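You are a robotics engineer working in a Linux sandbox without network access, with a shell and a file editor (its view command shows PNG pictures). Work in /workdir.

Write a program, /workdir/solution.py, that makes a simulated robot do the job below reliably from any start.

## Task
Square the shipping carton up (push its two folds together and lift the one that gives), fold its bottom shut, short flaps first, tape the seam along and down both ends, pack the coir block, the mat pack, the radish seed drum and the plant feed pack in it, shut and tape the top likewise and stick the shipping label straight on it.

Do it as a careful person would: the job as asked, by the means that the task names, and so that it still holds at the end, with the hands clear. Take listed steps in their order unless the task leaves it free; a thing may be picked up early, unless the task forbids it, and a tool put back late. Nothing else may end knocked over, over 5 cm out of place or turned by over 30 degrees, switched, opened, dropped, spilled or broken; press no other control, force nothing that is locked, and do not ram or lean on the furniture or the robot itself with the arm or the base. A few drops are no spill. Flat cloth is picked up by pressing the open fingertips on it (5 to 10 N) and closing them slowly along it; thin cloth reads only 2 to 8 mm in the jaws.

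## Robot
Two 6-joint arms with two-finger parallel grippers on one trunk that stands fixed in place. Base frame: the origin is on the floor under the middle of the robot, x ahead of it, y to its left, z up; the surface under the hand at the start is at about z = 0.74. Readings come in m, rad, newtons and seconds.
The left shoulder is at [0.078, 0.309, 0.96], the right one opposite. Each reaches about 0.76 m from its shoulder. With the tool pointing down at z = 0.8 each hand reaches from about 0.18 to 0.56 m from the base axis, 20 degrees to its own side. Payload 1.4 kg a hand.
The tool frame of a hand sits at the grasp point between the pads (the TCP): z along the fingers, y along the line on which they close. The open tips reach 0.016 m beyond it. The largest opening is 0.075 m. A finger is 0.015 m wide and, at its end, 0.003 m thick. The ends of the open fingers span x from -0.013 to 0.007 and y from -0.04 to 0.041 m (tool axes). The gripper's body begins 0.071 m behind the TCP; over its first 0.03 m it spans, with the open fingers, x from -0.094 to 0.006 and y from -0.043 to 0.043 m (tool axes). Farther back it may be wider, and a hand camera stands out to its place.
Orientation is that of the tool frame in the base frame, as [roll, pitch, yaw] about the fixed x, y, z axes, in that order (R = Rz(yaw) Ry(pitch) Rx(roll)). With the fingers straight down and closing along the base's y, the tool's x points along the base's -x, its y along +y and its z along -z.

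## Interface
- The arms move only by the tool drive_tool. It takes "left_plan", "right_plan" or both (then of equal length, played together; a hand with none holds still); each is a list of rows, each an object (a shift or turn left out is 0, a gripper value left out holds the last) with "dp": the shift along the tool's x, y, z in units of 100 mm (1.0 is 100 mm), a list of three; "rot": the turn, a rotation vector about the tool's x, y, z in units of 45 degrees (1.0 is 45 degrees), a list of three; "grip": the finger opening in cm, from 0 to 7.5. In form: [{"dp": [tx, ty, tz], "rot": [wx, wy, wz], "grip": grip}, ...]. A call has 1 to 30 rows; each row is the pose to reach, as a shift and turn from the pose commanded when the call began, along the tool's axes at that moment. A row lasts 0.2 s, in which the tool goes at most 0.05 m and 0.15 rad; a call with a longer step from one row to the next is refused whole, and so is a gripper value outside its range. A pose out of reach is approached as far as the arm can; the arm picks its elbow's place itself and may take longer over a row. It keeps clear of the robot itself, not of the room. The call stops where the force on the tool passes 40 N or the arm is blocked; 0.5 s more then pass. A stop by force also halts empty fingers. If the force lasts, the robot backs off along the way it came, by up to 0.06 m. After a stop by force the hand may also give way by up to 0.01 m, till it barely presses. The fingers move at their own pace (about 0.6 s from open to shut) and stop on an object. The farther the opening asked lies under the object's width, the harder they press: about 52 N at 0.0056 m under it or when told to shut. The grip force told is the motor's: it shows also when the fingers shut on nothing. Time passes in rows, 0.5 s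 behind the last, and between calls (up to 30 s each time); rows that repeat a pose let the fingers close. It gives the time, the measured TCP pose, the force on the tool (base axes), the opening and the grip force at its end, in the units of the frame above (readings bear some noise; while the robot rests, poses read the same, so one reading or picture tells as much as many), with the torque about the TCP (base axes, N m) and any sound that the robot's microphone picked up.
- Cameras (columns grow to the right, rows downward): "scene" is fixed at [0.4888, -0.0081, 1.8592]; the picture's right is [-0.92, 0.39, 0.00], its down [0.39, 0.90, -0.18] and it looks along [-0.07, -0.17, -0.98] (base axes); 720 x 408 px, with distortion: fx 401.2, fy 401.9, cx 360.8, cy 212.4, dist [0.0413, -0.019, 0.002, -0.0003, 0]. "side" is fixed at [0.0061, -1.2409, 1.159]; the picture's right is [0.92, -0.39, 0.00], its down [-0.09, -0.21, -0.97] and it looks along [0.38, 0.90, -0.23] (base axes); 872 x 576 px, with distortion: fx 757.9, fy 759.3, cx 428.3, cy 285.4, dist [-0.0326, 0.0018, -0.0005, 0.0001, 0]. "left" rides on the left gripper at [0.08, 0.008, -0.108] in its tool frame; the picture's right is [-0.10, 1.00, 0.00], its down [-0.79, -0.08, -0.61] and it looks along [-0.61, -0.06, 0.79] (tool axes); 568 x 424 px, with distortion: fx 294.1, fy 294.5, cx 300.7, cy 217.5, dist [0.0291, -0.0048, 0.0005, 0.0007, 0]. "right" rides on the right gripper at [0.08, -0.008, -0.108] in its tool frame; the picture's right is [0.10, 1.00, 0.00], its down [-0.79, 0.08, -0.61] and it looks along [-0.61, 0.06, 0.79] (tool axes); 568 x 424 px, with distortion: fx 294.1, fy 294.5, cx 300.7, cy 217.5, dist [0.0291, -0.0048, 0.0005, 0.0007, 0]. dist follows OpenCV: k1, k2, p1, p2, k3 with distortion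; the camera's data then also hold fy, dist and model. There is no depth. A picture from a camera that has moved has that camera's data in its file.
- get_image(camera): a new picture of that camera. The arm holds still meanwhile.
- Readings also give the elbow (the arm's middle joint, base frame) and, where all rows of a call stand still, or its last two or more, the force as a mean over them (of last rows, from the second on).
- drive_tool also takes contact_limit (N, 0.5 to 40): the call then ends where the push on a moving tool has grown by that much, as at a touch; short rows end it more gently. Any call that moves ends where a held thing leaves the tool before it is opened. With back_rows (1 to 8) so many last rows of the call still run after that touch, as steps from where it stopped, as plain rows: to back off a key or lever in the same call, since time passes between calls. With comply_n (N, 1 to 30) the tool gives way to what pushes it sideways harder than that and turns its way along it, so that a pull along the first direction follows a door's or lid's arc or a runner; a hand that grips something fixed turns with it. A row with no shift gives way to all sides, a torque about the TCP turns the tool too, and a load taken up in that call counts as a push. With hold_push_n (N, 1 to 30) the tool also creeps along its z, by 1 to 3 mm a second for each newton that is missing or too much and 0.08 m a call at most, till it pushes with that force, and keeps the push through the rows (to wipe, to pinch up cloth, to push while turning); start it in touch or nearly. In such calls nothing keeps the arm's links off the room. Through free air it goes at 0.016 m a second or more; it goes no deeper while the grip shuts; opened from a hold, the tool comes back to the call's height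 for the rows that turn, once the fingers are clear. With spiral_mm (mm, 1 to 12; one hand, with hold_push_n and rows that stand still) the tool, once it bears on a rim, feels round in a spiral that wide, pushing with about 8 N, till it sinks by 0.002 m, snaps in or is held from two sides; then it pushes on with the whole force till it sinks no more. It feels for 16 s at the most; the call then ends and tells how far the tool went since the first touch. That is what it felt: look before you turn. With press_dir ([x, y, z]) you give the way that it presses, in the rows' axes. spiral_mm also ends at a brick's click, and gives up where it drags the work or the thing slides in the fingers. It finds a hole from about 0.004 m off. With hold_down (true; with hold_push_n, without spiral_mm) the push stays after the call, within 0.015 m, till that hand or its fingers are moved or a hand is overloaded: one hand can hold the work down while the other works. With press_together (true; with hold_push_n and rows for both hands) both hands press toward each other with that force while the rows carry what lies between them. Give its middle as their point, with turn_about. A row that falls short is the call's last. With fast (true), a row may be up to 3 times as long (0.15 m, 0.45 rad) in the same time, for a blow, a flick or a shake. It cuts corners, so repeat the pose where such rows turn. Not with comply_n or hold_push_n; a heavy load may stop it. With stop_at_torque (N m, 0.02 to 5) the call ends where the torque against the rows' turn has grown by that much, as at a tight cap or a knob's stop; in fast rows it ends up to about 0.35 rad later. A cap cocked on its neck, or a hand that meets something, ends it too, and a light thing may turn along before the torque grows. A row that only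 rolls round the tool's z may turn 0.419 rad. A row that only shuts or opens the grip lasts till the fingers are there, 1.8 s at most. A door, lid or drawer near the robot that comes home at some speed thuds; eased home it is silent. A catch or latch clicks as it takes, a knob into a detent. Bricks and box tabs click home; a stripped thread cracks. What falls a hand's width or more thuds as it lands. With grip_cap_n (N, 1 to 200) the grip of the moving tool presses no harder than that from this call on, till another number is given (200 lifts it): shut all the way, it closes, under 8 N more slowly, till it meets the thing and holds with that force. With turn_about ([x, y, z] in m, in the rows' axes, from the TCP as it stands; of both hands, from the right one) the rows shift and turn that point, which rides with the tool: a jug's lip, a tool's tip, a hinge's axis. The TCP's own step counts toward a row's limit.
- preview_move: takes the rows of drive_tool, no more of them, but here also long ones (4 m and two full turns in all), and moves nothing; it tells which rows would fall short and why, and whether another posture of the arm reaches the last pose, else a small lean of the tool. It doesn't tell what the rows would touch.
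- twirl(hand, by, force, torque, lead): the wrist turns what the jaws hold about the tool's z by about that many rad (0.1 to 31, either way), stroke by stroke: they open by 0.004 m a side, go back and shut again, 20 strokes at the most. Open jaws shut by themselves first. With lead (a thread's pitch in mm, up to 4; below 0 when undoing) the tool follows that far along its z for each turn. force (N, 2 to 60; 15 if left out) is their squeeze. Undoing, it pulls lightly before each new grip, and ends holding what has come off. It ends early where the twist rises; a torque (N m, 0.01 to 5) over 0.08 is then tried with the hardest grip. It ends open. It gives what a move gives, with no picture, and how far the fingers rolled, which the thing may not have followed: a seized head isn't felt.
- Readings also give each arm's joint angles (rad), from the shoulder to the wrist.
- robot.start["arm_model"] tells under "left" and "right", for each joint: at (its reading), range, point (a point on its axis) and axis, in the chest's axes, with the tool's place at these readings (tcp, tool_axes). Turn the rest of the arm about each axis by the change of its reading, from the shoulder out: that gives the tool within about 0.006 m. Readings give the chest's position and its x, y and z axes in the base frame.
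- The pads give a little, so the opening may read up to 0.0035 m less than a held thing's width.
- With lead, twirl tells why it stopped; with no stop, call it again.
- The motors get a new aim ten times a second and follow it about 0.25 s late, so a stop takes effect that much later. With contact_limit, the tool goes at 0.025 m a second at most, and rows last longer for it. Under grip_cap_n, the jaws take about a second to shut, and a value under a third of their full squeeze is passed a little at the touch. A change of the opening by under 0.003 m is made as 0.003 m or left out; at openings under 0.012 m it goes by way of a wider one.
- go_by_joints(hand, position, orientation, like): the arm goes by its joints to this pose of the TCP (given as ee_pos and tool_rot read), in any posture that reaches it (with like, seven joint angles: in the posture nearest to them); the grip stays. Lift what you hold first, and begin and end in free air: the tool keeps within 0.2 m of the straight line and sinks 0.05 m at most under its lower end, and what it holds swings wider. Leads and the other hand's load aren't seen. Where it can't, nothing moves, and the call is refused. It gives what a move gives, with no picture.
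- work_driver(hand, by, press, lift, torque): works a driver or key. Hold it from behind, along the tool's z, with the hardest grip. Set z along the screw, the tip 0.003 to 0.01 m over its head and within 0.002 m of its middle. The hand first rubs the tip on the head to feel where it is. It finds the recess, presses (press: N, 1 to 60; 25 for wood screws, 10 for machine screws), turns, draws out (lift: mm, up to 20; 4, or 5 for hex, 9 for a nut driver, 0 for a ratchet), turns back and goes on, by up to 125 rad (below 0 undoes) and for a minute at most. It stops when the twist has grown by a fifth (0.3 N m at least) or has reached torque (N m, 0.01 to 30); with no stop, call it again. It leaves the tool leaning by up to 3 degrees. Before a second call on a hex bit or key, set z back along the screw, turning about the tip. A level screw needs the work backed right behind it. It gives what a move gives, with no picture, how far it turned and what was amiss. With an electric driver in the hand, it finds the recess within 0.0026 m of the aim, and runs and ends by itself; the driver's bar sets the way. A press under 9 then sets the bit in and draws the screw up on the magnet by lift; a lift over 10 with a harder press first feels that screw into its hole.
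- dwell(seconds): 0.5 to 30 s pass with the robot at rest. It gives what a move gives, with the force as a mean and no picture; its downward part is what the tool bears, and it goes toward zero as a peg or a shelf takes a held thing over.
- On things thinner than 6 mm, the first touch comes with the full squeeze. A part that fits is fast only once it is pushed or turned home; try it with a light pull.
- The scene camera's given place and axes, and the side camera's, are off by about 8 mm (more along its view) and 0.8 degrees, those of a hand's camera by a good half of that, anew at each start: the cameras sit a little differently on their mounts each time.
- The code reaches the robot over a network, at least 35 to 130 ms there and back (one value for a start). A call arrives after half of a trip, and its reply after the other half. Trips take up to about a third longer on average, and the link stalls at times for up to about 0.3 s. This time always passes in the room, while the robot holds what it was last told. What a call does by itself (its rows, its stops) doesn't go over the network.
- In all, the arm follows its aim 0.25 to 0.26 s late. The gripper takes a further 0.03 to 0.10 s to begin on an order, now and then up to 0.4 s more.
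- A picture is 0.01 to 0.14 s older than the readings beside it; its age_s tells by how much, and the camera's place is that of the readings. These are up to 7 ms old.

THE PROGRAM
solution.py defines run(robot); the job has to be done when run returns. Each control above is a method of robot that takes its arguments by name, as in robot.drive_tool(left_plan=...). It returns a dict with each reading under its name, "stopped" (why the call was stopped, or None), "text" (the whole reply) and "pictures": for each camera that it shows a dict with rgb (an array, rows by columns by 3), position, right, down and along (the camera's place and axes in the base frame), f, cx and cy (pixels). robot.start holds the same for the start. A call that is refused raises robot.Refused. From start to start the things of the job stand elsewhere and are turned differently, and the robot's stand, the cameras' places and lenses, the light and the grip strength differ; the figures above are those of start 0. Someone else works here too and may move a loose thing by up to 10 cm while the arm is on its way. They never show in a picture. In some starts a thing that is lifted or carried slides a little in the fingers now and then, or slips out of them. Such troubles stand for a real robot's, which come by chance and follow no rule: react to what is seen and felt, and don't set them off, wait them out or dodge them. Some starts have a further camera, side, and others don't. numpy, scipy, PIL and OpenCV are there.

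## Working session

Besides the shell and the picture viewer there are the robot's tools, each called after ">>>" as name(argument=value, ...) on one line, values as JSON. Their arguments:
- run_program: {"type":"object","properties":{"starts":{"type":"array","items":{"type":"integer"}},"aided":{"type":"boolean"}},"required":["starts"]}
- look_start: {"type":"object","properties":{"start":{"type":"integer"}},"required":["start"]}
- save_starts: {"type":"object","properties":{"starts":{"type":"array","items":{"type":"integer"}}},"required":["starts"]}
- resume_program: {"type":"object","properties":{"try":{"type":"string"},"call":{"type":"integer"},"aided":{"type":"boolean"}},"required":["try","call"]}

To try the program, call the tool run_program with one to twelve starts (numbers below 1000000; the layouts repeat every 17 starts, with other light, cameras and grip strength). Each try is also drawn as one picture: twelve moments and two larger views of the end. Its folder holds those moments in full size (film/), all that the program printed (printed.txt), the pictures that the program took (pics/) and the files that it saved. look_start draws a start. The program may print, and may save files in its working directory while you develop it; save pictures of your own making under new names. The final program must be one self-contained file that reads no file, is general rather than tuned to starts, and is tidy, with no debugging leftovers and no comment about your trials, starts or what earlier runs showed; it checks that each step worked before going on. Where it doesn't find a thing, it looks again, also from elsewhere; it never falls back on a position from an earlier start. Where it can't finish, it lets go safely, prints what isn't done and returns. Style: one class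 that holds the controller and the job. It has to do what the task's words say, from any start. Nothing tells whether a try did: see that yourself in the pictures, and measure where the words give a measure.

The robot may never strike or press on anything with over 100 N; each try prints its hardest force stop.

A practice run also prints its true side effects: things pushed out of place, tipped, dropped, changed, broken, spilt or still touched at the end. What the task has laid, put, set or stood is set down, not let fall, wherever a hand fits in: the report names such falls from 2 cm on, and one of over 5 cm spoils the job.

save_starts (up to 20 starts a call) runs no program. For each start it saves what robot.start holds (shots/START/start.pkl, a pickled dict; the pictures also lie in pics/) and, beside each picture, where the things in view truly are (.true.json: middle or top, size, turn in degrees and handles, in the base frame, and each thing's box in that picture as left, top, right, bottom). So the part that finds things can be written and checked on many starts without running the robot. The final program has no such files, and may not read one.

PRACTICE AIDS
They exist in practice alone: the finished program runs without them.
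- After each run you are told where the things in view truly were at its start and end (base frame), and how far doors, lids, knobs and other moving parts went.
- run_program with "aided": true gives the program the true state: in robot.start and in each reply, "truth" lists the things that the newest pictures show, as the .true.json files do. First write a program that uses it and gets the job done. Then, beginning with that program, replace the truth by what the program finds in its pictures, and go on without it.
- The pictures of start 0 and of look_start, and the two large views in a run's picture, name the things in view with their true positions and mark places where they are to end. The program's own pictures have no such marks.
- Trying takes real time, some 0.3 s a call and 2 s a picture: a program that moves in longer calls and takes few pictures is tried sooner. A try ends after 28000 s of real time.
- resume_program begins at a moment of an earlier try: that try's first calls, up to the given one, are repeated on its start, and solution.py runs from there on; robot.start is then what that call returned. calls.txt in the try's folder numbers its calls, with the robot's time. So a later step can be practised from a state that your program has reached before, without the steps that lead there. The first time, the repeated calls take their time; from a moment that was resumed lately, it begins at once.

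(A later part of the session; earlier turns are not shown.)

```bash
cd /workdir && sed -n '505,592p' runs/109_start123/log.txt | cut -c1-210 | grep -v "^   roll" | head -70; grep -n "heard" src/30_control.py dev.py | cut -c1-200
```

```text
 388 714s R 260,30,1102 e-2,-2,0 r0 F3,1,6 g22 [-8,-2,13 t94 c85,15,5] L 451,32,922 e-1,0,-5 r2 F4,0,22 g69
 389 717s R 202,59,1054 e1,2,-2 r0 F1,-1,1 g22 [-8,-3,12 t93 c85,14,4] L 451,31,923 e-1,-1,-4 r2 F-2,1,22 g69
   hover [0.012, -0.0, 0.002]
 390 719s R 213,54,1064 e-8,4,7 r2 F-4,8,-2 g22 [-12,-5,12 t95 c82,11,3] L 451,31,923 e-1,-1,-4 r2 F-3,0,20 g69
   landed [-0.123, 0.009, -0.011]
 391 720s R 219,47,1063 e4,-4,5 r2 F-4,0,-8 g22 [-11,-5,12 t94 c82,11,3] L 449,32,923 e-3,-1,-5 r2 F-1,0,21 g69
      box b:97,95,90,90 t:0,0,1,1 w89 [0.404, -0.11, 0.861] y-17 t90
 392 722s R 220,50,1035 e1,0,-8 r2 F-9,2,2 g22 [-12,-5,13 t92 c81,10,3] L 448,32,922 e-4,0,-5 r3 F0,-1,21 g69
 393 723s R 221,47,1054 e-1,-2,-3 r1 F-9,3,-11 g22 [-12,-6,13 t93 c82,9,4] L 448,32,922 e-4,-1,-5 r3 F5,-1,22 g69
 394 724s R 222,49,1040 e-1,0,-3 r1 F-10,1,1 g22 [-12,-5,12 t93 c81,10,3] L 447,31,922 e-5,-1,-5 r3 F5,-2,23 g69
      box b:97,95,90,90 t:0,0,1,1 w89 [0.405, -0.11, 0.861] y-17 t90
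 395 725s R 223,49,1032 e-1,1,1 r0 F-10,2,2 g22 [-12,-5,12 t93 c81,9,3] L 447,31,922 e-5,-1,-5 r3 F4,-1,22 g69
 396 727s R 223,48,1058 e0,-1,1 r1 F-9,5,-11 g22 [-12,-6,12 t94 c82,8,4] L 447,32,922 e-5,-1,-5 r3 F1,-1,22 g69
 397 728s R 224,50,1042 e0,2,-1 r1 F-10,2,1 g22 [-12,-5,12 t93 c81,9,4] L 447,32,923 e-5,0,-5 r3 F0,0,20 g69
      box b:97,95,90,90 t:0,0,1,1 w89 [0.405, -0.111, 0.861] y-17 t90
 398 730s R 224,50,1031 e-1,2,-1 r1 F-10,2,2 g22 [-12,-5,12 t93 c81,9,3] L 447,32,923 e-5,-1,-5 r3 F-1,0,21 g69
 399 731s R 224,47,1058 e-1,-1,0 r0 F-8,4,-11 g22 [-12,-6,12 t93 c81,9,3] L 446,32,922 e-5,0,-5 r3 F0,-2,21 g69
      box b:96,95,90,90 t:0,0,1,1 w89 [0.406, -0.111, 0.861] y-17 t90
 400 732s R 230,45,1040 e5,-2,-4 r3 F-10,2,1 g22 [-12,-5,12 t92 c82,9,3] L 446,32,922 e-6,-1,-5 r3 F1,0,21 g69
      box b:96,95,90,90 t:0,0,1,1 w89 [0.421, -0.118, 0.861] y-14 t90
 401 734s R 231,46,1030 e2,-1,-2 r2 F-11,2,2 g22 [-12,-6,13 t92 c81,9,3] L 445,32,922 e-7,-1,-5 r3 F2,-1,22 g69
 402 735s R 239,38,1038 e6,-6,-3 r3 F-7,4,-11 g22 [-12,-6,12 t92 c82,8,3] L 445,32,922 e-7,-1,-5 r3 F3,-1,22 g69
      box b:96,95,90,90 t:0,0,1,1 w89 [0.432, -0.122, 0.861] y-13 t90
 403 736s R 240,42,1027 e3,-2,-4 r3 F-10,2,2 g22 [-12,-6,13 t92 c81,9,3] L 445,32,922 e-7,-1,-5 r3 F0,-1,21 g69
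 404 738s R 245,40,1027 e4,-1,-4 r3 F-9,7,-3 g22 [-12,-6,12 t92 c82,9,3] L 445,32,922 e-7,0,-5 r3 F1,-1,20 g69
      box b:96,95,90,90 t:0,0,1,1 w89 [0.438, -0.124, 0.861] y-12 t90
 405 739s R 246,40,1016 e2,0,-4 r3 F-11,3,2 g22 [-12,-5,12 t92 c81,8,4] L 445,32,922 e-7,0,-5 r3 F2,-1,21 g69
 406 740s R 261,32,1027 e-1,-1,1 r1 F-4,2,-10 g22 [-10,-6,11 t94 c83,9,3] L 447,32,923 e-5,0,-4 r2 F0,0,22 g69
    ! heard : snap
 407 744s R 231,45,1133 e-1,0,3 r1 F0,1,-9 g22 [-8,-5,13 t94 c85,11,6]
 408 746s L 452,32,956 e0,0,-1 r2 F-1,0,-3 g69
      box b:95,95,90,90 t:0,0,1,1 w89 [0.438, -0.124, 0.861] y-12 t90
   check tape False 38 9.5 riprip ripriprip ripripripripriprip 
 409 750s L 317,389,1023 e0,-2,3 r1 F4,0,4 g69
 411 759s R 411,-661,819 e0,1,4 r1 F-9,13,-4 g22 [-6,1,2 t4 c86,19,-5]
 412 761s R 414,-663,774 e4,-1,9 r2 F1,0,0 g22 [-6,2,2 t3 c87,21,-4]
 413 762s R 413,-663,764 e2,-1,-1 r2 F1,-2,4 g22 [-5,2,2 t0 c88,20,-1]
 414 763s R 405,-664,756 e-5,-1,-9 r1 F-1,0,3 g52 [2,-2,8 t0 c95,17,9]
 415 765s R 409,-661,818 e-1,1,-7 r1 F0,1,-5 g52
 416 770s R 359,-145,1007 e-1,1,0 r0 F8,-1,3 g0
      box b:95,95,90,90 t:0,0,0,1 w89 [0.438, -0.124, 0.861] y-12 t90
 417 773s L 349,110,1021 e-1,1,-4 r1 F-7,1,-4 g0
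   guesses [0.7, 0.7, 0.79, 0.79] 0.791
      box b:95,95,90,90 t:0,0,0,0 w89 [0.438, -0.124, 0.861] y-12 t90
   carton 0.79/493 at 460,-48,863 y-13 w87 90,89,90,88 1,-2,3,2 err 5,2,2 max 8
   spot gun 0.62/0.5 NO err 4,-3,1 1
   spot gun 0.62/0.5 NO err 4,-3,1 1
   spot coir 0.46/0.1 NO err -6,-4,1 1
   spot coir 0.65/0.5 NO err -13,-14,1 90
   spot mat  0.50/0.3 NO err -28,31,1 89
   spot mat  0.50/0.3 NO err -28,31,1 88
   spot radi 0.00/0.0 NO
   spot radi 0.00/0.0 NO
   spot plan 0.63/0.6 NO err -14,16,1 -1
   spot plan 0.63/0.6 NO err -14,16,1 -1
   check strip 0.034 [0.49000000953674316, 0.5, 0.3499999940395355, 0.0, 0.0, 0.0, 0.0]
 423 780s R 386,-182,989 e-1,0,-3 r0 F1,0,3 g0
 424 782s L 382,89,1023 e-1,1,-4 r1 F-8,2,-5 g0
   guesses [0.73, 0.48, 0.73, 0.69] 0.725
   carton 0.73/473 at 462,-50,862 y-13 w88 90,89,91,87 -2,-3,3,0 err 7,-1,1 max 9
   spot gun 0.00/0.0 NO
   spot gun 0.00/0.0 NO
   spot coir 0.52/0.2 NO err 4,-16,1 -89
   spot coir 0.58/0.3 NO err -15,-16,1 85
   spot mat  0.52/0.3 NO err 2,2,1 -1
   spot mat  0.52/0.3 NO err -19,31,1 89
   spot radi 0.00/0.0 NO
   spot radi 0.51/0.2 NO err 112,87,1 -0
   spot plan 0.83/1.0 err 2,4,1 -2
== 430 taping the bottom
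src/30_control.py:24:        self.heard, self.tape_force, self.nudged, self.peeled = "", 7.5, False, False
src/30_control.py:131:        self.heard += str(self.reading.get("heard", ""))
```

```bash
cd /workdir && grep -n "t%\|c{\| c\b" dev.py | head; sed -n 1,75p dev.py | cut -c1-330
```

```text
48:            c, r = b[..., :3], b[..., 3]; blunt = b.shape[-2] - FINGER_BALLS - len(s.arms[h].held)
53:                n = blunt - 12 if k in ('carton', 'gun') or norm(t.p - c[:, -1]).min() < 0.06 or k == 'feeder' and len(s.taped) == 2 else None
65:                o += f" [{mm((t['handles'][0] - p if L.thing.kind == 'gun' else t['centre'] - p - R[:, 2] * GOODS[L.thing.kind][2] / 2) @ R)} t{t['tilt']}" + (f" c{mm((t['centre'] - p) @ R)}]" if L.thing.kind == 'gun' else ']')
81:    def tell_carton(s, c):
82:        T = {k: t for k, t in s.robot.T.items() if t.get('n', 0) > s.robot.n - 6}; P = dict(zip(carton_plates(c), placed(carton_plates(c).values(), c.p, c.R)))
84:        return (f"{c.score:.2f}/{c.count} at {mm(c.p)} y{heading(c.R[:, 0]):.0f} w{c.angle:.0f} " + ' '.join(','.join('%d' % c.flaps.get((w, e), 0) for w in ('left', 'right', 'front', 'back')) for e in (-1, 1))
92:        for c in cs:


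# ======== DEV ========
import pickle, time, traceback, zlib
LOG = None
def log(*a):
    global LOG
    if LOG is None: LOG = open('log.txt', 'w')
    if not QUIET: print(*[np.round(x, 3).tolist() if isinstance(x, (np.ndarray, float, tuple, list)) else x for x in a], file=LOG, flush=True)
QUIET = []
mm = lambda v: ','.join(str(int(round(x * 1000))) for x in v)
NAMES = {'gun': 'green tape gun', 'feeder': 'label feeder', 'carton': 'shipping carton'}
class Spy:
    def __init__(s, robot): s.r = robot; s.n = 0; s.T = {}; s.start = robot.start; s.Refused = robot.Refused; s.now = {}; s.fake = type(robot).__name__ == 'Fake'; s.take(robot.start)
    def take(s, r):
        s.now = {t['name'].replace('shipping carton ', ''): t | {'n': s.n} for t in r.get('truth') or []}; s.T.update(s.now)
    def __getattr__(s, k):
        def f(**kw):
            s.n += 1; r = getattr(s.r, k)(**kw); s.take(r); return r
        return f
def true_thing(T, k):
    t = T.get(NAMES.get(k, k))
    if not t: return None
    R = rot(Z, t['yaw'] + 90 * (k in ('feeder', 'leaflet'))); p = vec(*t['centre'][:2], t['foot_top_z'][0])
    if k == 'carton': return Record(kind=k, angle=2, flaps={}, R=R, p=p + .006 * Z + 0.075 * R[:, 0])
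    return Record(kind=k, size=GOODS.get(k), p=vec(*t['handles'][0]) if k == 'gun' else p - R @ vec(0.0965 * (k == 'leaflet'), 0, 0), R=R)
class Dev(Packer):
    def rehearse(s, *a):
        QUIET.append(1)
        try: return super().rehearse(*a)
        finally: QUIET.pop()
    def imagine(s, states):
        r = s.rehearsal; a = r.room, r.gap, r.apart; super().imagine(states); r.why = getattr(r, 'why', {})
        for k, x, y in zip('rga', a, (r.room, r.gap, r.apart)):
            if y < x: r.why[k] = ''.join(h[0] for h in states) + next(' %s:%d' % (f.name, f.lineno) for f in traceback.extract_stack()[::-1] if f.name not in ('imagine', 'move', 'play', 'travel', 'go', 'shift', 'lift_off'))
    def imagine_carton(s):
        r = s.rehearsal; a = r.gap; super().imagine_carton(); r.why = getattr(r, 'why', {})
        if r.gap < a: r.why['c'] = round(r.gap, 3).item(), int(r.carton.angle), mm(r.carton.p)
    def send(s, paths, options):
        try: super().send(paths, options)
        except Trouble: s.tell(paths); raise
    def play(s, states, **o):
        if not s.rehearsal: s.near(states)
        super().play(states, **o); s.rehearsal or s.tell(states)
    def near(s, states):
        B = {h: s.balls(h, np.array([r[0] for r in rows]), max(r[1] for r in rows)) for h, rows in states.items()}; o = {}
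        for h, b in B.items():
            c, r = b[..., :3], b[..., 3]; blunt = b.shape[-2] - FINGER_BALLS - len(s.arms[h].held)
            o[h[0] + ':table'] = (c[..., 2] - r - s.table_z)[:, :blunt].min()
            o[h[0] + ':body'] = min((box_distance(c[:, 5:], x) - r[:, 5:]).min() for x in ROBOT_BODY)
            o['arms'] = ball_gap(b, B.get(OTHER[h], s.balls(OTHER[h]))).min()
            for k, t in s.things.items():
                n = blunt - 12 if k in ('carton', 'gun') or norm(t.p - c[:, -1]).min() < 0.06 or k == 'feeder' and len(s.taped) == 2 else None
                o[h[0] + ':' + k[:4]] = min((box_distance(c[:, 5:n], x) - r[:, 5:n]).min() for x in solid(t)) + (k == 'carton')
        o = {k: round(v * 1000) for k, v in o.items() if v < 0.004}
        if o: log('NEAR', [f.name + ':%d' % f.lineno for f in traceback.extract_stack()[::-1] if f.name not in ('near', 'move', 'play', 'go', 'shift', 'lift_off', 'set_grip', 'settle', 'travel', 'grasp', 'release')][0], str(o))
    def tell(s, paths):
        l = s.reading; o = ''
        for h in paths:
            a, b = s.pose(h), s.aim(h)
            o += f" {h[0].upper()} {mm(a.p)} e{mm(a.p - b.p)} r{norm(unspin(a.R @ b.R.T)) / DEG:.0f} F{mm(vec(*l[h + '_ft_force']) / 1000)} g{1000 * s.gap(h):.0f}"
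            L = s.arms[h].load; t = L and s.robot.now.get(NAMES.get(L.thing.kind, L.thing.kind))
            if t:
                R = a.R @ L.R.T; p = a.p - R @ L.p
                o += f" [{mm((t['handles'][0] - p if L.thing.kind == 'gun' else t['centre'] - p - R[:, 2] * GOODS[L.thing.kind][2] / 2) @ R)} t{t['tilt']}" + (f" c{mm((t['centre'] - p) @ R)}]" if L.thing.kind == 'gun' else ']')
        log(f" {s.robot.n} {l['clock']:.0f}s{o}")
        for k, v in l.items():
            if not (k.startswith(('left_', 'right_', 'chest')) or k in ('text', 'clock', 'pictures', 'truth', 'arm_model') or 'joints allow' in k or 'stopped in' in k or 'stops so far' in k or v is None or v == 'rip'): log('    !', k, ':', str(v))
        s.box()
    def box(s):
        T = s.robot.T; f = lambda k: '%d' % T[k]['now'] if k in T else '.'
        o = ' '.join(e[0] + ':' + ','.join(f(f'{w} {e} flap') for w in ('left', 'right', 'front', 'back')) for e in ('bottom', 'top')) + ' w' + f('left wall' if 'left wall' in T else 'right wall')
        b = T.get('shipping carton')
        if b: o += f" {b['centre']} y{b['yaw']:.0f} t{b['tilt']}"
        if T and o != getattr(s, '_o', None): log('      box', o)
```

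```bash
cd /workdir && cat > tp.py <<'E'
"""tp.py RUN.. : one line for each taping that was not plain"""
import re,glob,sys,numpy as np
N=0
for r in sorted(sum([glob.glob('runs/'+a+'_*') for a in sys.argv[1:] if a!='all'],[])):
    t=open(r+'/log.txt').read()
    for m in re.finditer(r'>> taping the (\w+)\n(.*?)\n== (\d+)',t,re.S):
        b=m[2]; R=[(float(a),np.array(eval(p)),np.array(eval(c)),h) for a,p,c,h in re.findall(r'roll (-?[\d.]+) (\[.*?\]) \[.*?\] (\S+) ?(.*)',b)]
        W=[x for x in R if x[0]>0.1]
        if not W: continue
        N+=1
        f=lambda L:''.join(('<' if i and x[0]<L[i-1][0]-.002 else '')+('S' if 'snap' in x[3] else 'r' if 'rip' in x[3] else '.') for i,x in enumerate(L))
        L=[x for x in R if -0.1<x[0]<0.1]; ck=re.search(r'check tape (\w+) (\S+) (\S+)',b); st=re.search(r'check strip (\S+)',b)
        B=[(x.start(),np.array(eval(x[1])),float(x[2])) for x in re.finditer(r'box .*? (\[.*?\]) y(-?\d+)',b)]
        i=b.find('roll 0.145'); j=b.find('roll -0.04 '); pre=[x for x in B if x[0]<i]; mid=[x for x in B if x[0]<j]
        g=re.findall(r'\[(\S+) t(\d+) c(\S+)\]',b[:i])[-1]; v=np.array(eval(g[2]))-eval(g[0])
        slide=np.linalg.norm(W[-1][2]-L[-1][2])
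        if 'all' in sys.argv or not ck or ck[1]=='False' or float(ck[3])>7.5 or slide>9 or st and float(st[1])<.055:
            print(r[5:8],r.split('start')[1]+m[1][0],f([x for x in R if x[0]<-0.1]),f(L),f(W),ck and ck[1][0]+ck[3],st and st[1],'slide %d'%slide,'yaw',*(['%d %d %d'%(mid[-1][2]-B[0][2],pre[-1][2]-B[0][2],B[-1][2]-B[0][2])] if mid else []),'gun',*v,g[1],'z',*[int(1000*x[1][2]) for x in W[:2]])
print(N)
E
python3 tp.py 097 098 099 103 106 107 108 109 | cut -c1-170 | head -70
```

```text
097 35b rrr. .rrr.rrrrrr. ...... F7.5 None slide 0 yaw 0 1 1 gun 94 15 -2 91 z -21 -36
098 57b rrr. rr.r.rrrrr.r .r.... T7.5 None slide 12 yaw 0 0 2 gun 94 15 -1 91 z -13 -41
098 69b .r.r .rrr.rrrrrr. rr.... T7.5 None slide 9 yaw 0 3 3 gun 94 16 -3 91 z -15 -34
103 63b .r.r .rrr.rrrrr.. rr.... T7.5 None slide 14 yaw 0 2 4 gun 94 15 -4 91 z -16 -40
103 68b .rrr .rrr.rrrrrrr. ...r F7.5 None slide 0 yaw 0 1 1 gun 93 14 -2 90 z -22 -32
106 78b .r.r r.<..rr..rrrrrr. rr.r T8.5 None slide 14 yaw 0 2 3 gun 94 15 -1 91 z -14 -34
106 78t rS.r .rrr.rrrrrr. rr.r T8.5 None slide 7 yaw 0 0 1 gun 93 15 -3 92 z -14 -36
107 78b .rr. .rrr.rrrrrr. rr.r T7.5 None slide 9 yaw 0 2 3 gun 93 16 -5 93 z -15 -37
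107 89b .rrr .rrr.rrrrr.. ...... F7.5 None slide 4 yaw 0 2 3 gun 93 15 -1 91 z -16 -34
107 89b .r.r .rrr.rrrrr.. ...... F7.5 None slide 1 yaw 0 2 2 gun 94 15 -1 91 z -19 -32
107 89b .r.r .rrr..rrrrr.. ...... F7.5 None slide 2 yaw 0 3 3 gun 93 16 -1 91 z -16 -34
107 89b .r.r rrrr.rrrrr.r ...... F7.5 None slide 5 yaw 0 4 4 gun 94 16 -1 91 z -16 -37
107 90b .r.. .rr.r.rrrrrr. rr.... T7.5 None slide 21 yaw 0 3 6 gun 93 16 -3 92 z -14 -36
107 90t SS.r .rrr..rrrrrr. rr...S F7.5 None slide 5 yaw 0 0 2 gun 94 14 -9 95 z -13 -41
108 106b .rr. .rr.r.rrrrr.r ..<r..<...<. None None slide 3 yaw 0 5 9 gun 94 16 -8 93 z -17 -40
108 106b .r.r .rr.r.rrrrrr. rr.... T9.5 None slide 22 yaw 0 6 9 gun 94 16 -3 90 z -12 -33
108 106t rS.r .rrrr.rrrrrr. .r...S T9.5 None slide 18 yaw 0 0 3 gun 94 13 -7 93 z -14 -42
109 116t SSr. .rrr..rrrrrr. rS............... None None slide 8 yaw 0 0 0 gun 93 17 -15 97 z -15 -28
109 119t Sr.r .rr.r..<r.rrrrr. rr.r T8.5 0.064 slide 0 yaw 0 0 0 gun 94 14 -4 92 z -14 -38
109 121t SS.r .rrr.rrrrr.. .r...S F7.5 0.064 slide 2 yaw 0 0 0 gun 94 16 0 91 z -17 -40
109 123b .r.r .rrr..rrrrrr. ..<...<...<...<.... F9.5 0.034 slide 31 yaw 0 5 10 gun 93 16 -9 94 z -14 -40
109 123b .r.r ..rrr.rrrrrr. ..<...<.. None None slide 30 yaw 0 5 11 gun 94 16 -6 92 z -12 -34
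109 123b .r.r r.rr...rrrrrr. rr None None slide 10 yaw 0 6 8 gun 93 15 -2 90 z -13 -32
109 123b .r.r ..rr...rrrrr. .. None None slide 8 yaw 0 5 7 gun 94 15 -3 90 z -12 -34
109 123b rrr. ..rr..rrrrrr. r. None None slide 11 yaw 0 7 9 gun 94 16 -9 93 z -11 -33
109 123b .r.r ..rr..rrrrrr. rr.r T9.5 0.064 slide 19 yaw 0 3 6 gun 94 15 -3 91 z -9 -35
109 123t rS.r .r.r.rrrrrr. rr.r T9.5 0.064 slide 14 yaw 0 0 3 gun 94 13 -10 95 z -12 -37
109 124b rr.r .rr.r.rrrrrr. rr.... T7.5 0.048 slide 2 yaw 0 3 3 gun 94 15 -2 91 z -16 -36
109 124b rr.. .r.rr.rrrrrr. .r.... T7.5 0.048 slide 5 yaw 0 4 4 gun 94 14 -3 92 z -11 -39
188
```

```bash
cd /workdir && python3 - <<'E'
from ed import *
sub("self.roll_tape(0.145, 0.161) or self.roll_tape(0.145, 0.171)","self.roll_tape(0.145, 0.161) or self.roll_tape(0.141, 0.161)")
sub('''        lid = self.lid()
        R = leaning(lid.yaw - 90, 45, lid.yaw + 90)
        ways = [by_tip(lid.at(0, 0.058''','''        lid, self.tape_force = self.lid(), TAPE_FORCE
        R = leaning(lid.yaw - 90, 45, lid.yaw + 90)
        ways = [by_tip(lid.at(0, 0.058''')
sub('''self.nudged, self.peeled = "", 7.5,''','''self.nudged, self.peeled = "", TAPE_FORCE,''')
E
sed -n 1,36p src/10_shapes.py | grep -n "GRASP_STIFF\|ROLLER"; ./S 109_start119 | cut -c1-170 | sed -n '/squaring the/,/tipping/p' | head -60
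```

```text
11:ROLL, ROLLER, ROLLER_RADIUS = vec(0.125, 0.026, 0), vec(0.234, -0.034, 0), 0.012
14:WORKING_GRASP, GRASP_STIFFNESS = Way(0.035 * X, leaning(0, 10, 180)), 32
>> squaring the carton
   confirm 0.94/286 at 440,-224,744 y-88 w3 0,0,0,0 0,0,0,0 err 1,4,-1 max 4
TROUBLE stopped in row 6 (left hand): the force on the tool passed its limit at 40 N ; the commanded pose is now the measured one square_up:1395 bend:1368 go:1364 move:69
   carton 0.91/410 at 443,-225,742 y-89 w2 0,0,0,0 0,0,0,0 err 0,3,-3 max 3
   =199
   squaring [0.443, -0.225, 0.742] -88.593 0.0 -0.936 0.174 0.01 0.136 {'g': 'lr bend:1368', 'a': 'l carry_carton:1451', 'r': 'l carry_carton:1446'}
>> squaring the carton
   confirm 0.86/288 at 444,-224,742 y-89 w3 0,0,0,0 0,0,0,0 err 1,4,-2 max 4
TROUBLE stopped in row 9 (right hand): the arm was blocked; the commanded pose is now the measured one square_up:1394 bend:1368 go:1364 move:696 
   guesses [0.38, 0.38, 0.98, 0.98, 0.97, 0.44, 0.26] 0.978
   carton 0.98/361 at 438,-102,741 y-91 w2 0,0,0,0 0,0,0,0 err 1,4,-3 max 4
   =229
   squaring [0.43, -0.24, 0.741] -90.0 0.702 0.756 0.191 0.011 0.093 {'g': 'l carry_carton:1444', 'a': 'r lay_out:1322', 'r': 'l carry_carton:1446', 'c': (0.03, 2, '436,-
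>> sliding the carton
   confirm 0.67/195 at 439,-100,740 y-91 w2 0,0,0,0 0,0,0,0 err 2,6,-4 max 6
   carton 0.98/409 at 453,-235,743 y-91 w2 0,0,0,0 0,0,0,0 err 1,0,-2 max 2
   =247
   squaring [0.453, -0.235, 0.743] -91.06 0.0 -2.452 0.189 0.01 0.137 {'g': 'lr bend:1368', 'a': 'l carry_carton:1451', 'r': 'l carry_carton:1444'}
>> squaring the carton
   confirm 0.95/314 at 453,-231,743 y-91 w3 0,0,0,0 0,0,0,0 err 1,4,-1 max 4
   carton 0.83/430 at 457,-142,814 y-91 w92 1,0,-1,1 1,1,0,0 err 0,2,-2 max 3
   =287
   squaring [0.457, -0.142, 0.814] -90.583 0.0 -7.883 0.141 0.013 0.103 {'r': 'l carry_carton:1444', 'g': 'l carry_carton:1444', 'a': 'l carry_carton:1451'}
>> standing the carton bottom up at -90 degrees
   confirm 0.81/243 at 456,-139,816 y-90 w93 2,0,0,0 1,0,0,1 err -1,3,-1 max 4
   carton 0.86/650 at 406,-81,861 y-85 w86 0,1,1,-3 -1,0,1,0 err 3,4,-3 max 4
   =308
>> folding the bottom's short flaps
   confirm 0.80/463 at 405,-82,861 y-85 w86 1,0,1,-4 -1,0,0,-1 err 2,3,-3 max 4
   carton 0.85/535 at 404,-82,861 y-85 w88 95,94,1,-8 0,-1,2,0 err 2,3,-3 max 4
   =335
>> standing the carton bottom up at -30 degrees
   confirm 0.72/241 at 402,-81,863 y-85 w87 95,94,0,-9 0,-3,2,0 err 0,4,-1 max 5
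   carton 0.89/527 at 432,-79,861 y-29 w87 96,94,-1,-8 1,0,1,0 err 2,5,-3 max 5
   =357
>> folding the bottom's long flaps
   confirm 0.75/445 at 432,-81,860 y-28 w87 99,96,0,-11 0,-4,0,0 err 2,2,-4 max 4
   carton 0.90/502 at 424,-80,862 y-29 w89 95,94,55,53 0,0,2,1 err 1,2,-2 max 3
   =380
>> taping the bottom
   confirm None
TROUBLE the gun is not in the fingers tape:2200 take_gun:1619 grasp:1851
   carton 0.90/517 at 424,-79,862 y-29 w88 94,95,56,54 0,1,2,2 err 1,3,-2 max 4
   =406
>> laying the tape gun ready
   confirm None
TROUBLE the gun is not in the fingers shift_gun:1677 take_gun:1619 grasp:1851
   carton 0.89/524 at 424,-78,862 y-29 w88 93,95,55,53 0,1,2,2 err 1,3,-2 max 4
   =431
>> laying the tape gun ready
   confirm None
   carton 0.87/526 at 424,-79,862 y-29 w88 93,96,55,53 0,1,3,2 err 1,3,-2 max 4
   =452
>> taping the bottom
   confirm None
   confirm 0.81/183 at 424,-80,861 y-29 w89 96,96,52,51 0,1,3,2 err 0,2,-3 max 3
   check roller [0.0, -0.015, 0.006] 0.89648926
   check tape True 38 7.5 ripriprip ripriprip ripripripripriprip riprip
   carton 0.81/523 at 425,-81,862 y-26 w88 90,90,90,90 0,1,2,2 err 0,3,-2 max 4
   check strip 0.064 [0.7400000095367432, 0.7699999809265137, 0.6800000071525574, 0.6299999952316284, 0.6100000143051147, 0.6100000143051147, 0.4399999976158142]
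```

```bash
cd /workdir && grep -n "spot mat\|confirm\|^>>\|TROUBLE\|push " runs/109_start115/log.txt | cut -c1-150 | head -48
```

```text
10:   spot mat  0.93/1.0 err 17,0,0 -1
49:   spot mat  0.93/1.0 err 4,-1,3 -1
56:>> moving the radish seed drum aside
59:   confirm radi 0.95/1.0 err 1,-1,3 -0
75:   spot mat  0.71/0.6 NO err 4,-1,3 -1
76:   spot mat  0.80/0.7 err 1,-2,3 1
83:>> moving the plant feed pack aside
86:   confirm plan 1.00/1.0 err -1,2,3 -2
102:   spot mat  0.71/0.6 NO err 3,-1,3 -0
103:   spot mat  0.80/0.7 err 3,-1,3 -1
110:>> laying the tape gun ready
113:   confirm None
130:   spot mat  0.71/0.6 NO err 3,-1,3 -1
131:   spot mat  0.81/0.7 err 2,-1,3 -0
138:>> sliding the carton
141:   confirm 0.96/201 at 391,2,748 y-65 w2 0,0,0,0 0,0,0,0 err 2,1,1 max 2
153:   spot mat  0.94/1.0 err 4,-1,3 -0
160:>> sliding the carton
163:   confirm 0.89/216 at 435,-74,749 y-81 w2 0,0,0,0 0,0,0,0 err 1,1,2 max 2
175:   spot mat  0.94/1.0 err 4,-1,3 -0
182:>> squaring the carton
185:   confirm 0.98/278 at 433,-112,750 y-80 w2 0,0,0,0 0,0,0,0 err 0,2,3 max 4
226:   spot mat  0.75/0.6 NO err 4,-2,3 -0
227:   spot mat  0.75/0.6 NO err 4,-2,3 -0
233:>> standing the carton bottom up at -90 degrees
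236:   confirm 0.76/266 at 422,-15,819 y-78 w92 0,0,-2,-1 0,0,-3,1 err 2,0,0 max 3
260:   spot mat  0.66/0.6 NO err 125,-85,3 -76
261:   spot mat  0.66/0.6 NO err 125,-85,3 -76
267:>> standing the carton bottom up at -90 degrees
271:   confirm 0.80/260 at 397,-7,870 y-60 w89 1,-1,2,0 1,-4,2,0 err -1,1,3 max 3
295:   spot mat  0.65/0.6 NO err 125,-86,3 -75
296:   spot mat  0.65/0.6 NO err 125,-86,3 -75
302:>> folding the bottom's short flaps
305:   confirm 0.83/427 at 426,-32,870 y-91 w90 0,0,-1,1 0,0,0,-1 err 2,1,3 max 4
341:   spot mat  0.65/0.6 NO err 125,-86,3 -75
342:   spot mat  0.65/0.6 NO err 125,-86,3 -75
348:>> standing the carton bottom up at -24 degrees
352:   confirm 0.61/197 at 427,-32,871 y-91 w91 91,95,1,2 1,0,0,-1 err 4,-1,4 max 6
376:   spot mat  0.65/0.6 NO err 125,-85,3 -76
377:   spot mat  0.65/0.6 NO err 125,-85,3 -76
382:>> folding the bottom's long flaps
385:   confirm 0.80/537 at 427,-25,870 y-24 w88 92,98,0,0 1,-2,0,2 err 1,2,3 max 3
411:   spot mat  0.00/0.0 NO
412:   spot mat  0.00/0.0 NO
417:>> taping the bottom
419:   confirm None
426:   confirm 0.87/217 at 425,-23,868 y-22 w90 90,98,52,51 2,0,3,0 err 1,0,1 max 2
530:   spot mat  0.48/0.2 NO err 114,-116,3 77
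```

```bash
cd /workdir && sed -i '14s/.*/WORKING_GRASP, GRASP_STIFFNESS, TAPE_FORCE = Way(0.035 * X, leaning(0, 10, 180)), 32, 7.5/' src/10_shapes.py; sed -n '233,259p' runs/109_start115/log.txt | cut -c1-170; echo ...; grep -n "spot mat\|confirm\|^>>\|TROUBLE\|push " runs/109_start115/log.txt | cut -c1-150 | sed -n '/pushing the mat/,/packing the radish/p' | head -50
```

```text
>> standing the carton bottom up at -90 degrees
   carry left 40 1 3.771 0.258 0.015 [0.403, -0.01, 0.868]
 220 461s L 263,-22,911 e2,2,-3 r1 F0,-1,4 g41
   confirm 0.76/266 at 422,-15,819 y-78 w92 0,0,-2,-1 0,0,-3,1 err 2,0,0 max 3
 224 465s L 310,-9,897 e-1,5,-6 r2 F-2,4,5 g41
 225 466s L 312,-15,909 e1,-1,6 r1 F-1,2,4 g3
      box b:0,0,0,-9 t:0,0,0,0 w90 [0.418, -0.018, 0.743] y-78 t1
 226 469s L 358,-4,1012 e-1,1,-5 r1 F0,-2,-6 g3
      box b:0,0,0,0 t:0,0,0,0 w89 [0.35, -0.024, 0.82] y-76 t38
 227 470s L 417,12,1050 e0,2,-10 r1 F-8,5,-6 g3
      box b:0,0,0,-1 t:0,0,0,0 w89 [0.332, -0.03, 0.881] y-73 t64
 228 472s L 441,25,1049 e2,2,-7 r1 F-10,4,-8 g3
      box b:0,0,0,-1 t:0,0,0,0 w89 [0.315, -0.046, 0.918] y-67 t82
 229 473s L 438,37,1013 e-1,3,-8 r2 F0,-1,3 g3
      box b:0,0,0,-2 t:0,0,0,0 w89 [0.302, -0.06, 0.913] y-60 t94
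 230 476s L 456,45,980 e-2,-2,3 r1 F6,-2,3 g3
      box b:0,0,0,0 t:0,0,0,0 w89 [0.329, -0.048, 0.87] y-60 t91
 231 477s L 458,46,978 e0,-1,1 r0 F7,-3,3 g40
      box b:0,0,0,0 t:0,0,0,0 w89 [0.331, -0.046, 0.867] y-60 t90
 232 478s L 460,46,1023 e2,-1,-2 r0 F-9,5,-5 g40
 233 480s R 316,-144,1027 e-1,1,-1 r0 F6,0,2 g0
 234 484s L 312,153,1037 e1,0,0 r1 F7,0,3 g0
      box b:0,0,0,0 t:0,0,1,0 w89 [0.331, -0.046, 0.867] y-60 t90
   carton 0.77/629 at 398,-7,869 y-61 w90 0,0,1,1 2,0,3,0 err 0,1,2 max 2
   spot gun 0.64/0.4 NO err 4,3,3 2
   spot gun 0.64/0.4 NO err 4,3,3 2
   spot coir 0.75/0.9 err -2,-4,3 -2
...
548:>> pushing the mat pack nearer
551:   confirm mat  0.47/1.0 NO err 128,-85,10 -71
552:   spot mat  0.94/1.0 err 4,-1,3 -1
553:TROUBLE the mat pack has moved push_nearer:1953 confirm:1302
569:   spot mat  0.46/0.1 NO err 108,-114,3 -88
570:   spot mat  0.66/0.7 NO err 108,-95,3 -79
575:>> tipping the carton onto its end
579:   confirm 0.74/320 at 431,-27,872 y-19 w90 90,90,90,90 0,2,-1,0 err 1,0,5 max 5
600:   spot mat  0.52/0.5 NO err 81,-128,3 -1
601:   spot mat  0.71/0.8 err 107,-91,3 -78
606:>> pushing the mat pack nearer
609:   confirm mat  0.54/1.0 NO err 127,-96,10 -74
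610:   spot mat  0.93/1.0 err 4,-1,3 -0
611:TROUBLE the mat pack has moved push_nearer:1953 confirm:1302
627:   spot mat  0.53/0.3 NO err 87,-95,3 -18
628:   spot mat  0.53/0.3 NO err 87,-95,3 -18
633:>> tipping the carton onto its bottom
637:   confirm 0.71/293 at 417,-26,850 y-124 w90 90,90,90,90 1,7,0,3 err -1,2,1 max 3
658:   spot mat  0.62/0.5 NO err 125,-85,3 -75
659:   spot mat  0.68/0.9 err 102,-92,3 -79
664:>> pushing the mat pack nearer
668:   confirm mat  0.48/1.0 NO err 123,-87,12 -71
669:   spot mat  0.94/1.0 err 4,-1,3 -1
670:TROUBLE the mat pack has moved push_nearer:1953 confirm:1302
686:   spot mat  0.66/0.6 NO err 124,-85,3 -76
687:   spot mat  0.66/0.8 NO err 98,-93,3 -80
692:>> standing the carton top up at -90 degrees
696:   confirm 0.72/178 at 417,-27,795 y170 w90 90,90,90,90 0,0,0,7 err 1,1,2 max 2
720:   spot mat  0.65/0.5 NO err 124,-85,3 -74
721:   spot mat  0.64/0.8 NO err 99,-92,3 -81
726:>> packing the mat pack
732:   confirm mat  0.54/1.0 NO err -5,-45,3 1
733:   spot mat  0.62/0.6 NO err 101,-134,3 -86
734:TROUBLE the mat pack is not where it was pack:2025 pick:1857 confirm:1300
750:   spot mat  0.65/0.6 NO err 102,-135,3 -75
751:   spot mat  0.65/0.4 NO err 5,-5,3 7
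757:   spot mat  0.91/1.0 err 4,-2,3 -1
759:   spot mat  0.80/1.0 err 1,-1,3 -1
762:>> moving the mat pack aside
765:   confirm mat  0.99/1.0 err 1,4,3 -0
781:   spot mat  0.86/1.0 err 5,-2,3 1
787:>> packing the mat pack
793:   confirm mat  1.00/1.0 err 1,1,3 1
799:   confirm 0.78/165 at 424,-32,796 y-90 w90 90,90,90,90 0,2,0,0 err 0,-1,3 max 3
819:>> packing the coir block
825:   confirm coir 0.96/1.0 err -2,-3,3 -1
831:   confirm 0.66/149 at 426,-31,796 y-90 w90 90,90,90,90 0,1,2,0 err 2,-1,3 max 3
849:>> packing the radish seed drum
```

```bash
cd /workdir && sed -n '/^== 380/,/^== 452/p' runs/109_start119/log.txt | grep -v "spot [cmrp]\|box\|carton\|guesses" | cut -c1-170 | head -60
```

```text
== 380 folding the bottom's long flaps
   park True False [0.4, -0.66, 0.764] 30.0 0.038 0.007 0.287 0.052
>> taping the bottom
 382 766s R 448,-657,843 e18,-14,19 r6 F-9,13,0 g59
   confirm None
   spot gun 0.97/1.0 err 1,6,-3 -0
 386 770s R 444,-654,784 e18,-13,20 r4 F1,0,4 g59
 387 770s R 445,-654,784 e19,-14,20 r5 F0,0,4 g59
TROUBLE the gun is not in the fingers tape:2200 take_gun:1619 grasp:1851
 388 772s L 345,58,1021 e-2,0,-4 r3 F-6,4,-3 g0 R 458,-663,800 e13,-9,16 r3 F-10,11,0 g59
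 389 773s L 345,59,1022 e-2,0,-4 r4 F0,1,0 g15
 390 775s L 346,58,1060 e-1,0,-5 r4 F-2,1,-6 g15
 391 776s L 343,57,1057 e-3,-1,-3 r4 F-8,6,-8 g15 R 473,-671,818 e14,-8,17 r3 F-10,11,0 g59
 392 777s R 473,-671,818 e14,-8,17 r3 F-10,10,0 g59
 393 778s R 474,-671,852 e15,-8,12 r3 F0,-1,-5 g59
 394 781s L 312,392,1033 e-11,-2,17 r3 F5,0,4 g15
 395 786s R 313,-392,1028 e-1,-1,-1 r4 F4,-2,5 g59
 396 789s L 339,61,1028 e-5,-1,-6 r4 F-7,3,-5 g0
 397 792s R 339,-201,1002 e-2,-2,-16 r4 F-6,-2,-4 g0
   spot gun 1.01/1.0 err 3,5,-3 0
 403 801s L 131,553,1042 e-12,-7,27 r4 F2,4,6 g0
 404 805s R 122,-570,1029 e5,-4,-1 r4 F3,-5,4 g0
   spot gun 1.02/1.0 err 3,5,-3 -0
== 406 taping the bottom
   park True False [0.419, -0.684, 0.764] 39.942 0.006 5.561 0.085 0.052
   park True True [0.4, -0.66, 0.764] 30.0 0.038 4.048 0.287 0.052
>> laying the tape gun ready
   shift gun True [0.4, -0.66, 0.764] 30.0 [0.342, 0.0, -0.94] 0 1.33 0.092 0.024
 407 816s R 446,-683,845 e15,-9,21 r4 F-11,11,-1 g60
   confirm None
   spot gun 0.96/1.0 err 4,4,-3 -0
 411 820s R 461,-696,815 e35,-27,51 r9 F-4,2,9 g60
 412 821s R 461,-696,815 e35,-27,51 r9 F-2,3,8 g60
TROUBLE the gun is not in the fingers shift_gun:1677 take_gun:1619 grasp:1851
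 413 822s L 119,545,1060 e0,0,0 r0 F2,1,-4 g0 R 470,-703,831 e0,0,0 r0 F-2,1,1 g60
    ! right hand out of reach, approached as far as the arm can : row 5 (row 5: the arm can't take that pose from this posture; short by 0.004 m and 0.017 rad)
 415 824s L 119,544,1060 e0,0,0 r0 F0,-1,-1 g0 R 448,-682,790 e-23,22,-43 r8 F1,-2,6 g60
 416 825s R 457,-691,809 e-14,14,-25 r6 F3,-4,8 g60
 417 827s R 468,-699,853 e-3,6,-21 r3 F7,-8,0 g60
 419 831s L 324,393,1012 e1,0,-4 r1 F-2,1,2 g0
 420 834s R 312,-392,1030 e-2,0,1 r1 F4,-4,5 g60
 421 837s L 340,66,1031 e-2,0,-4 r1 F-8,4,-6 g0
 422 840s R 342,-199,1014 e1,0,-4 r1 F-6,-2,-5 g0
   spot gun 1.01/1.0 err 3,5,-3 1
 428 848s L 143,559,1017 e0,-1,2 r1 F2,5,5 g0
 429 853s R 117,-566,1030 e-1,1,1 r0 F3,-4,4 g0
   spot gun 1.01/1.0 err 3,6,-3 1
== 431 laying the tape gun ready
   park True False [0.419, -0.682, 0.764] 39.539 0.008 5.05 0.075 0.052
   park True True [0.4, -0.66, 0.764] 30.0 0.038 4.046 0.287 0.052
>> laying the tape gun ready
   shift gun True [0.4, -0.66, 0.764] 30.0 [0.259, 0.0, -0.966] 0 1.471 0.082 0.019
 432 864s R 429,-672,824 e-1,1,0 r1 F-10,9,0 g59
   confirm None
   spot gun 0.86/1.0 err 8,3,-3 0
 436 868s R 432,-667,766 e1,0,2 r1 F-10,10,1 g59
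 437 869s R 432,-667,767 e1,0,3 r0 F-11,10,2 g59
 438 870s R 433,-669,767 e2,-2,3 r0 F-7,5,1 g22
 439 871s R 434,-670,804 e-2,2,-10 r1 F10,-12,-6 g22 [-7,0,0 t8 c86,17,1]
 440 873s R 414,-652,816 e1,0,2 r0 F-10,11,-3 g22 [-5,-1,2 t0 c89,16,2]
```

```bash
cd /workdir && sed -n '95,235p' src/30_control.py | cut -c1-200; sed -n '/^>> squaring/,/^== 229/p' runs/109_start119/log.txt | grep -v "spot \|box\|carton\|guesses" | cut -c1-190 | tail -42
```

```text
    def play(self, states, **options):
        """Drives through rows of (joint angles, grip, push), leading each joint by its friction."""
        if self.rehearsal:
            return self.imagine(states)
        paths = {hand: [] for hand in states}
        for row in zip(*states.values()):
            ends, cuts = {}, 1
            for hand, (q, grip, push) in zip(states, row):
                arm = self.arms[hand]
                arm.slack = np.clip(arm.slack + np.clip((q - arm.q) / (0.15 * DEG), -1.2, 1.2), -1, 1)
                arm.bias = arm.bias * np.exp(-np.abs(q - arm.q).max() / 0.3)
                lead = q + arm.slack * arm.lag + arm.bias + self.spring_offset(hand, q, push)
                p, R = forward(np.clip(lead, Q_LOW + vec(0, 0, 0.3, 0, 0, 0) + 0.01, Q_HIGH - 0.01), hand)
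                p0, R0 = (paths[hand] or [arm.command])[-1][:2]
                turn = unspin(R0.T @ R)
                ends[hand] = p0, R0, p - p0, turn, None if grip == arm.grip and not options else grip
                cuts = max(cuts, int(max(norm(p - p0) / 0.049, norm(turn) / 0.146)) + 1)
                arm.q, arm.grip, arm.push = q, grip, push
            for hand, (p, R, shift, turn, grip) in ends.items():
                paths[hand] += [(p + shift * k / cuts, R @ spin(turn * k / cuts), grip) for k in range(1, cuts + 1)]
        count = max(map(len, paths.values()))
        for chunk in np.array_split(np.arange(count), -(-count // 30)):
            self.send({hand: [path[k] for k in chunk] for hand, path in paths.items()}, options)

    def send(self, paths, options):
        plans = {}
        for hand, path in paths.items():
            p0, R0 = self.arms[hand].command
            plans[hand + "_plan"] = [
                {"dp": (R0.T @ (p - p0) * 10).tolist(), "rot": (unspin(R0.T @ R) / (45 * DEG)).tolist(),
                 **({} if grip is None else {"grip": float(np.clip(100 * grip, 0, 7.5))})} for p, R, grip in path]
        try:
            self.reading = self.robot.drive_tool(**plans, **options)
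        except self.robot.Refused as refusal:
            raise Trouble(f"a move was refused: {refusal}") from None
        self.heard += str(self.reading.get("heard", ""))
        fault = self.reading["stopped"] or next((key for key in self.reading if "out of reach" in key), None)
        for hand, path in paths.items():
            self.arms[hand].command = path[-1][:2]
        if not fault:
            return
        for hand, arm in self.arms.items():
            stopped = hand in paths or f"({hand} hand)" in fault
            arm.in_step = stopped and "measured one" in fault
            if stopped:
                arm.command, arm.q = self.read_pose(hand), self.joints(hand)
                arm.slack, arm.bias, arm.push = np.zeros(6), np.zeros(6), ZERO
        raise Trouble(f"a move was cut short: {fault}")

    def resync(self, hand):
        """After a stop, makes the robot's commanded pose a known one again. Needs free air."""
        arm = self.arms[hand]
        p, R = forward(arm.q, hand)
        try:
            self.reading = self.robot.go_by_joints(hand=hand, position=p.tolist(), like=np.insert(arm.q, 2, 0).tolist(),
                                                   orientation=Rotation.from_matrix(R).as_euler("xyz").tolist())
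        except self.robot.Refused:
            return
        arm.command, arm.in_step = (p, R), not self.reading["stopped"]

    def settle(self, *hands):
        """Takes out what the joints of free hands still lag behind."""
        for hand in hands:
            arm = self.arms[hand]
            miss = arm.q - self.joints(hand)
            way = np.sign(miss) * (np.abs(miss) > 0.12 * DEG)
            arm.bias = arm.bias + miss * (way * arm.slack > 0.9)
            arm.slack = np.where(way != 0, way, arm.slack)
        self.play({hand: [(self.arms[hand].q, self.arms[hand].grip, self.arms[hand].push)] * 2 for hand in hands})

    def shift(self, hand, by, speed=0.12, push=ZERO, grip=None):
        aim = self.aim(hand)
        self.move(speed, **{hand: Way(aim.p + by, aim.R, grip, push)})

    def set_grip(self, hand, opening, force=200):
        """Opens or shuts the fingers; whether they then hold something is for the caller to check."""
        arm = self.arms[hand]
        with suppress(Trouble):
            self.play({hand: [(arm.q, opening, arm.push)]}, grip_cap_n=force)

    def wait(self, seconds):
        if not self.rehearsal:
            self.reading = self.robot.dwell(seconds=seconds)

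    # ------------------------------------------------------------ planning

    def rehearse(self, steps, choice, cost=0.0):
        """Goes through steps in thought, on a table without the goods. Tells how awkward they are and what they sweep."""
        twin = copy(self)
        twin.arms, twin.things = deepcopy(self.arms), {name: thing for name, thing in self.things.items() if name not in GOODS}
        twin.rehearsal = run = Record(room=1, gap=1, apart=1, balls=[], boxes=[], carton=self.things["carton"], choice=choice)
        steps(twin, choice)
        balls = np.vstack(run.balls)
        lack = np.maximum(1 - vec(run.room / 0.13, run.gap / 0.015, run.apart / 0.015), 0)
        return changed(run, cost=cost + 5 * lack @ lack, balls=balls[balls[:, 2] - balls[:, 3] < self.table_z + 0.08])

    def imagine(self, states):
        run = self.rehearsal
        for hand, rows in states.items():
            arm = self.arms[hand]
            q = np.array([row[0] for row in rows])
            arm.q, arm.grip, arm.push = rows[-1]
            balls = self.balls(hand, q)
            run.room = min(run.room, true_inverse(*true_forward(q, hand, arm.error), hand, arm.error)[1].min())
            run.gap = min(run.gap, self.clearance(hand, balls, ignore=("table", "carton", "gun", "arm")).min())
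            run.balls.append(balls.reshape(-1, 4))
        run.apart = min(run.apart, ball_gap(self.balls("left"), self.balls("right")))
        self.imagine_carton()

    def imagine_carton(self):
        run, carton = self.rehearsal, self.things["carton"]
        if carton is run.carton:
            return
        run.carton, boxes = carton, solid(carton)
        points = np.vstack([lattice(box, 5) for box in boxes])
        run.gap = min(run.gap, self.inside_table(carton.p) - 0.05 - 0.03 * abs(carton.R[2, 1]) + max(points[:, 2].min() - self.table_z, 0),
                      *[box_distance(points, box).min() for box in ROBOT_BODY + solid(self.things["feeder"]) + solid(self.things["leaflet"])])
        run.boxes += boxes

    def note(self, name, *stages):
        """Keeps track of the poses that a thing goes through."""
        for stage in stages:
            self.things[name] = stage
            if self.rehearsal:
                self.imagine_carton()

    def zone_gap(self, points):
        """How far points are from what the steps to come will sweep."""
        gap = np.ones(points.shape[:-1])
        for zone in self.zones.values():
            for box in zone.boxes:
                gap = np.minimum(gap, box_distance(points, box))
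            for ball in zone.balls:
                gap = np.minimum(gap, norm(points - ball[:3]) - ball[3])
        return gap

    def free_room(self, points, ignore):
        boxes = [box for name, thing in self.things.items() if name not in ignore for box in solid(thing)]
        return np.min([self.inside_table(points), *[box_distance(points, box) for box in boxes]], 0)

 883 1598s R 402,-648,763 e-1,1,-1 r0 F-9,10,3 g60
 884 1599s R 405,-651,763 e2,-2,-1 r1 F-7,7,2 g22
 885 1600s R 402,-646,803 e-1,3,-11 r1 F1,1,-8 g22 [-4,-2,2 t2 c89,15,1]
 886 1602s R 435,-494,808 e-3,3,-6 r1 F10,-7,-6 g22 [-8,-2,8 t3 c86,15,6]
 887 1604s R 437,-497,767 e-1,0,3 r0 F0,-1,-1 g22 [-7,-1,8 t1 c86,17,7]
 888 1605s R 434,-497,759 e-4,0,-4 r1 F-2,0,4 g22 [-5,-1,8 t0 c88,18,8]
 889 1606s R 433,-492,758 e-6,5,-6 r1 F-1,1,4 g52 [-4,-5,8 t0 c89,13,10]
 890 1608s R 438,-494,816 e-1,3,-7 r1 F1,0,-5 g52
 891 1611s R 364,-223,920 e-2,0,-4 r1 F7,-4,-1 g0
 892 1612s L 338,55,960 e-3,1,-3 r1 F0,1,-6 g0
== 898 putting the tape gun back
>> sticking the label on
   label right 0.535 2.604 0.298 0.005 0.023 0.057 {'r': 'l lay_label:2129', 'g': 'r lay_label:2111', 'a': 'r set_grip:776'}
 899 1622s L 142,559,1017 e-1,-1,2 r0 F3,4,3 g0
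 900 1628s R 471,106,850 e-4,-1,-5 r1 F-2,0,4 g57
   confirm None
 904 1632s R 488,109,819 e-2,0,-1 r0 F-7,-7,3 g57
 905 1633s R 491,109,820 e1,0,1 r1 F-1,0,3 g57
 906 1634s R 491,109,820 e1,0,1 r1 F-2,-1,3 g38
 907 1636s R 491,110,823 e-2,0,-10 r1 F-1,0,-5 g12
 908 1636s R 497,113,855 e4,4,21 r2 F-2,-2,0 g0
 909 1640s R 529,115,926 e0,-1,-11 r1 F0,1,-4 g0
 910 1642s R 434,-95,977 e-1,0,-3 r1 F5,6,1 g0
 911 1644s R 431,-97,976 e-3,-2,-4 r1 F0,1,-3 g0
 912 1649s R 393,-74,874 e0,-4,2 r1 F-1,-1,6 g0
 913 1655s L 464,-83,883 e2,-3,1 r1 F-12,7,-1 g36
 914 1657s L 458,-81,852 e-4,-2,-1 r1 F1,0,13 g36
 915 1658s R 393,-73,869 e-1,-2,-3 r1 F0,-2,3 g15
 916 1660s R 358,-52,868 e-2,-2,-4 r1 F5,4,-2 g15
 917 1666s R 117,-566,1030 e-1,1,1 r0 F1,-1,-4 g15
 918 1668s L 455,-80,865 e-7,-1,-3 r1 F-3,1,-4 g36
 919 1671s L 471,-97,871 e1,-2,1 r1 F-4,6,0 g36
 922 1685s L 385,-41,860 e0,3,-5 r1 F0,1,-5 g36
 923 1687s L 384,-40,888 e0,4,-8 r2 F0,0,-4 g36
 924 1689s L 342,56,962 e1,1,-2 r1 F6,-5,2 g0
 925 1693s R 367,-223,922 e0,0,-2 r0 F-8,2,0 g0
   check label 0.9161417 [0.006, 0.011, 0.002] 0.72
== 931 sticking the label on
 932 1700s L 143,557,1017 e-1,-3,2 r0 F2,3,3 g0
 933 1704s R 116,-563,1030 e-1,3,1 r0 F4,-4,4 g0
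DONE
real 2562 cpu 345 clock 1704.4
```

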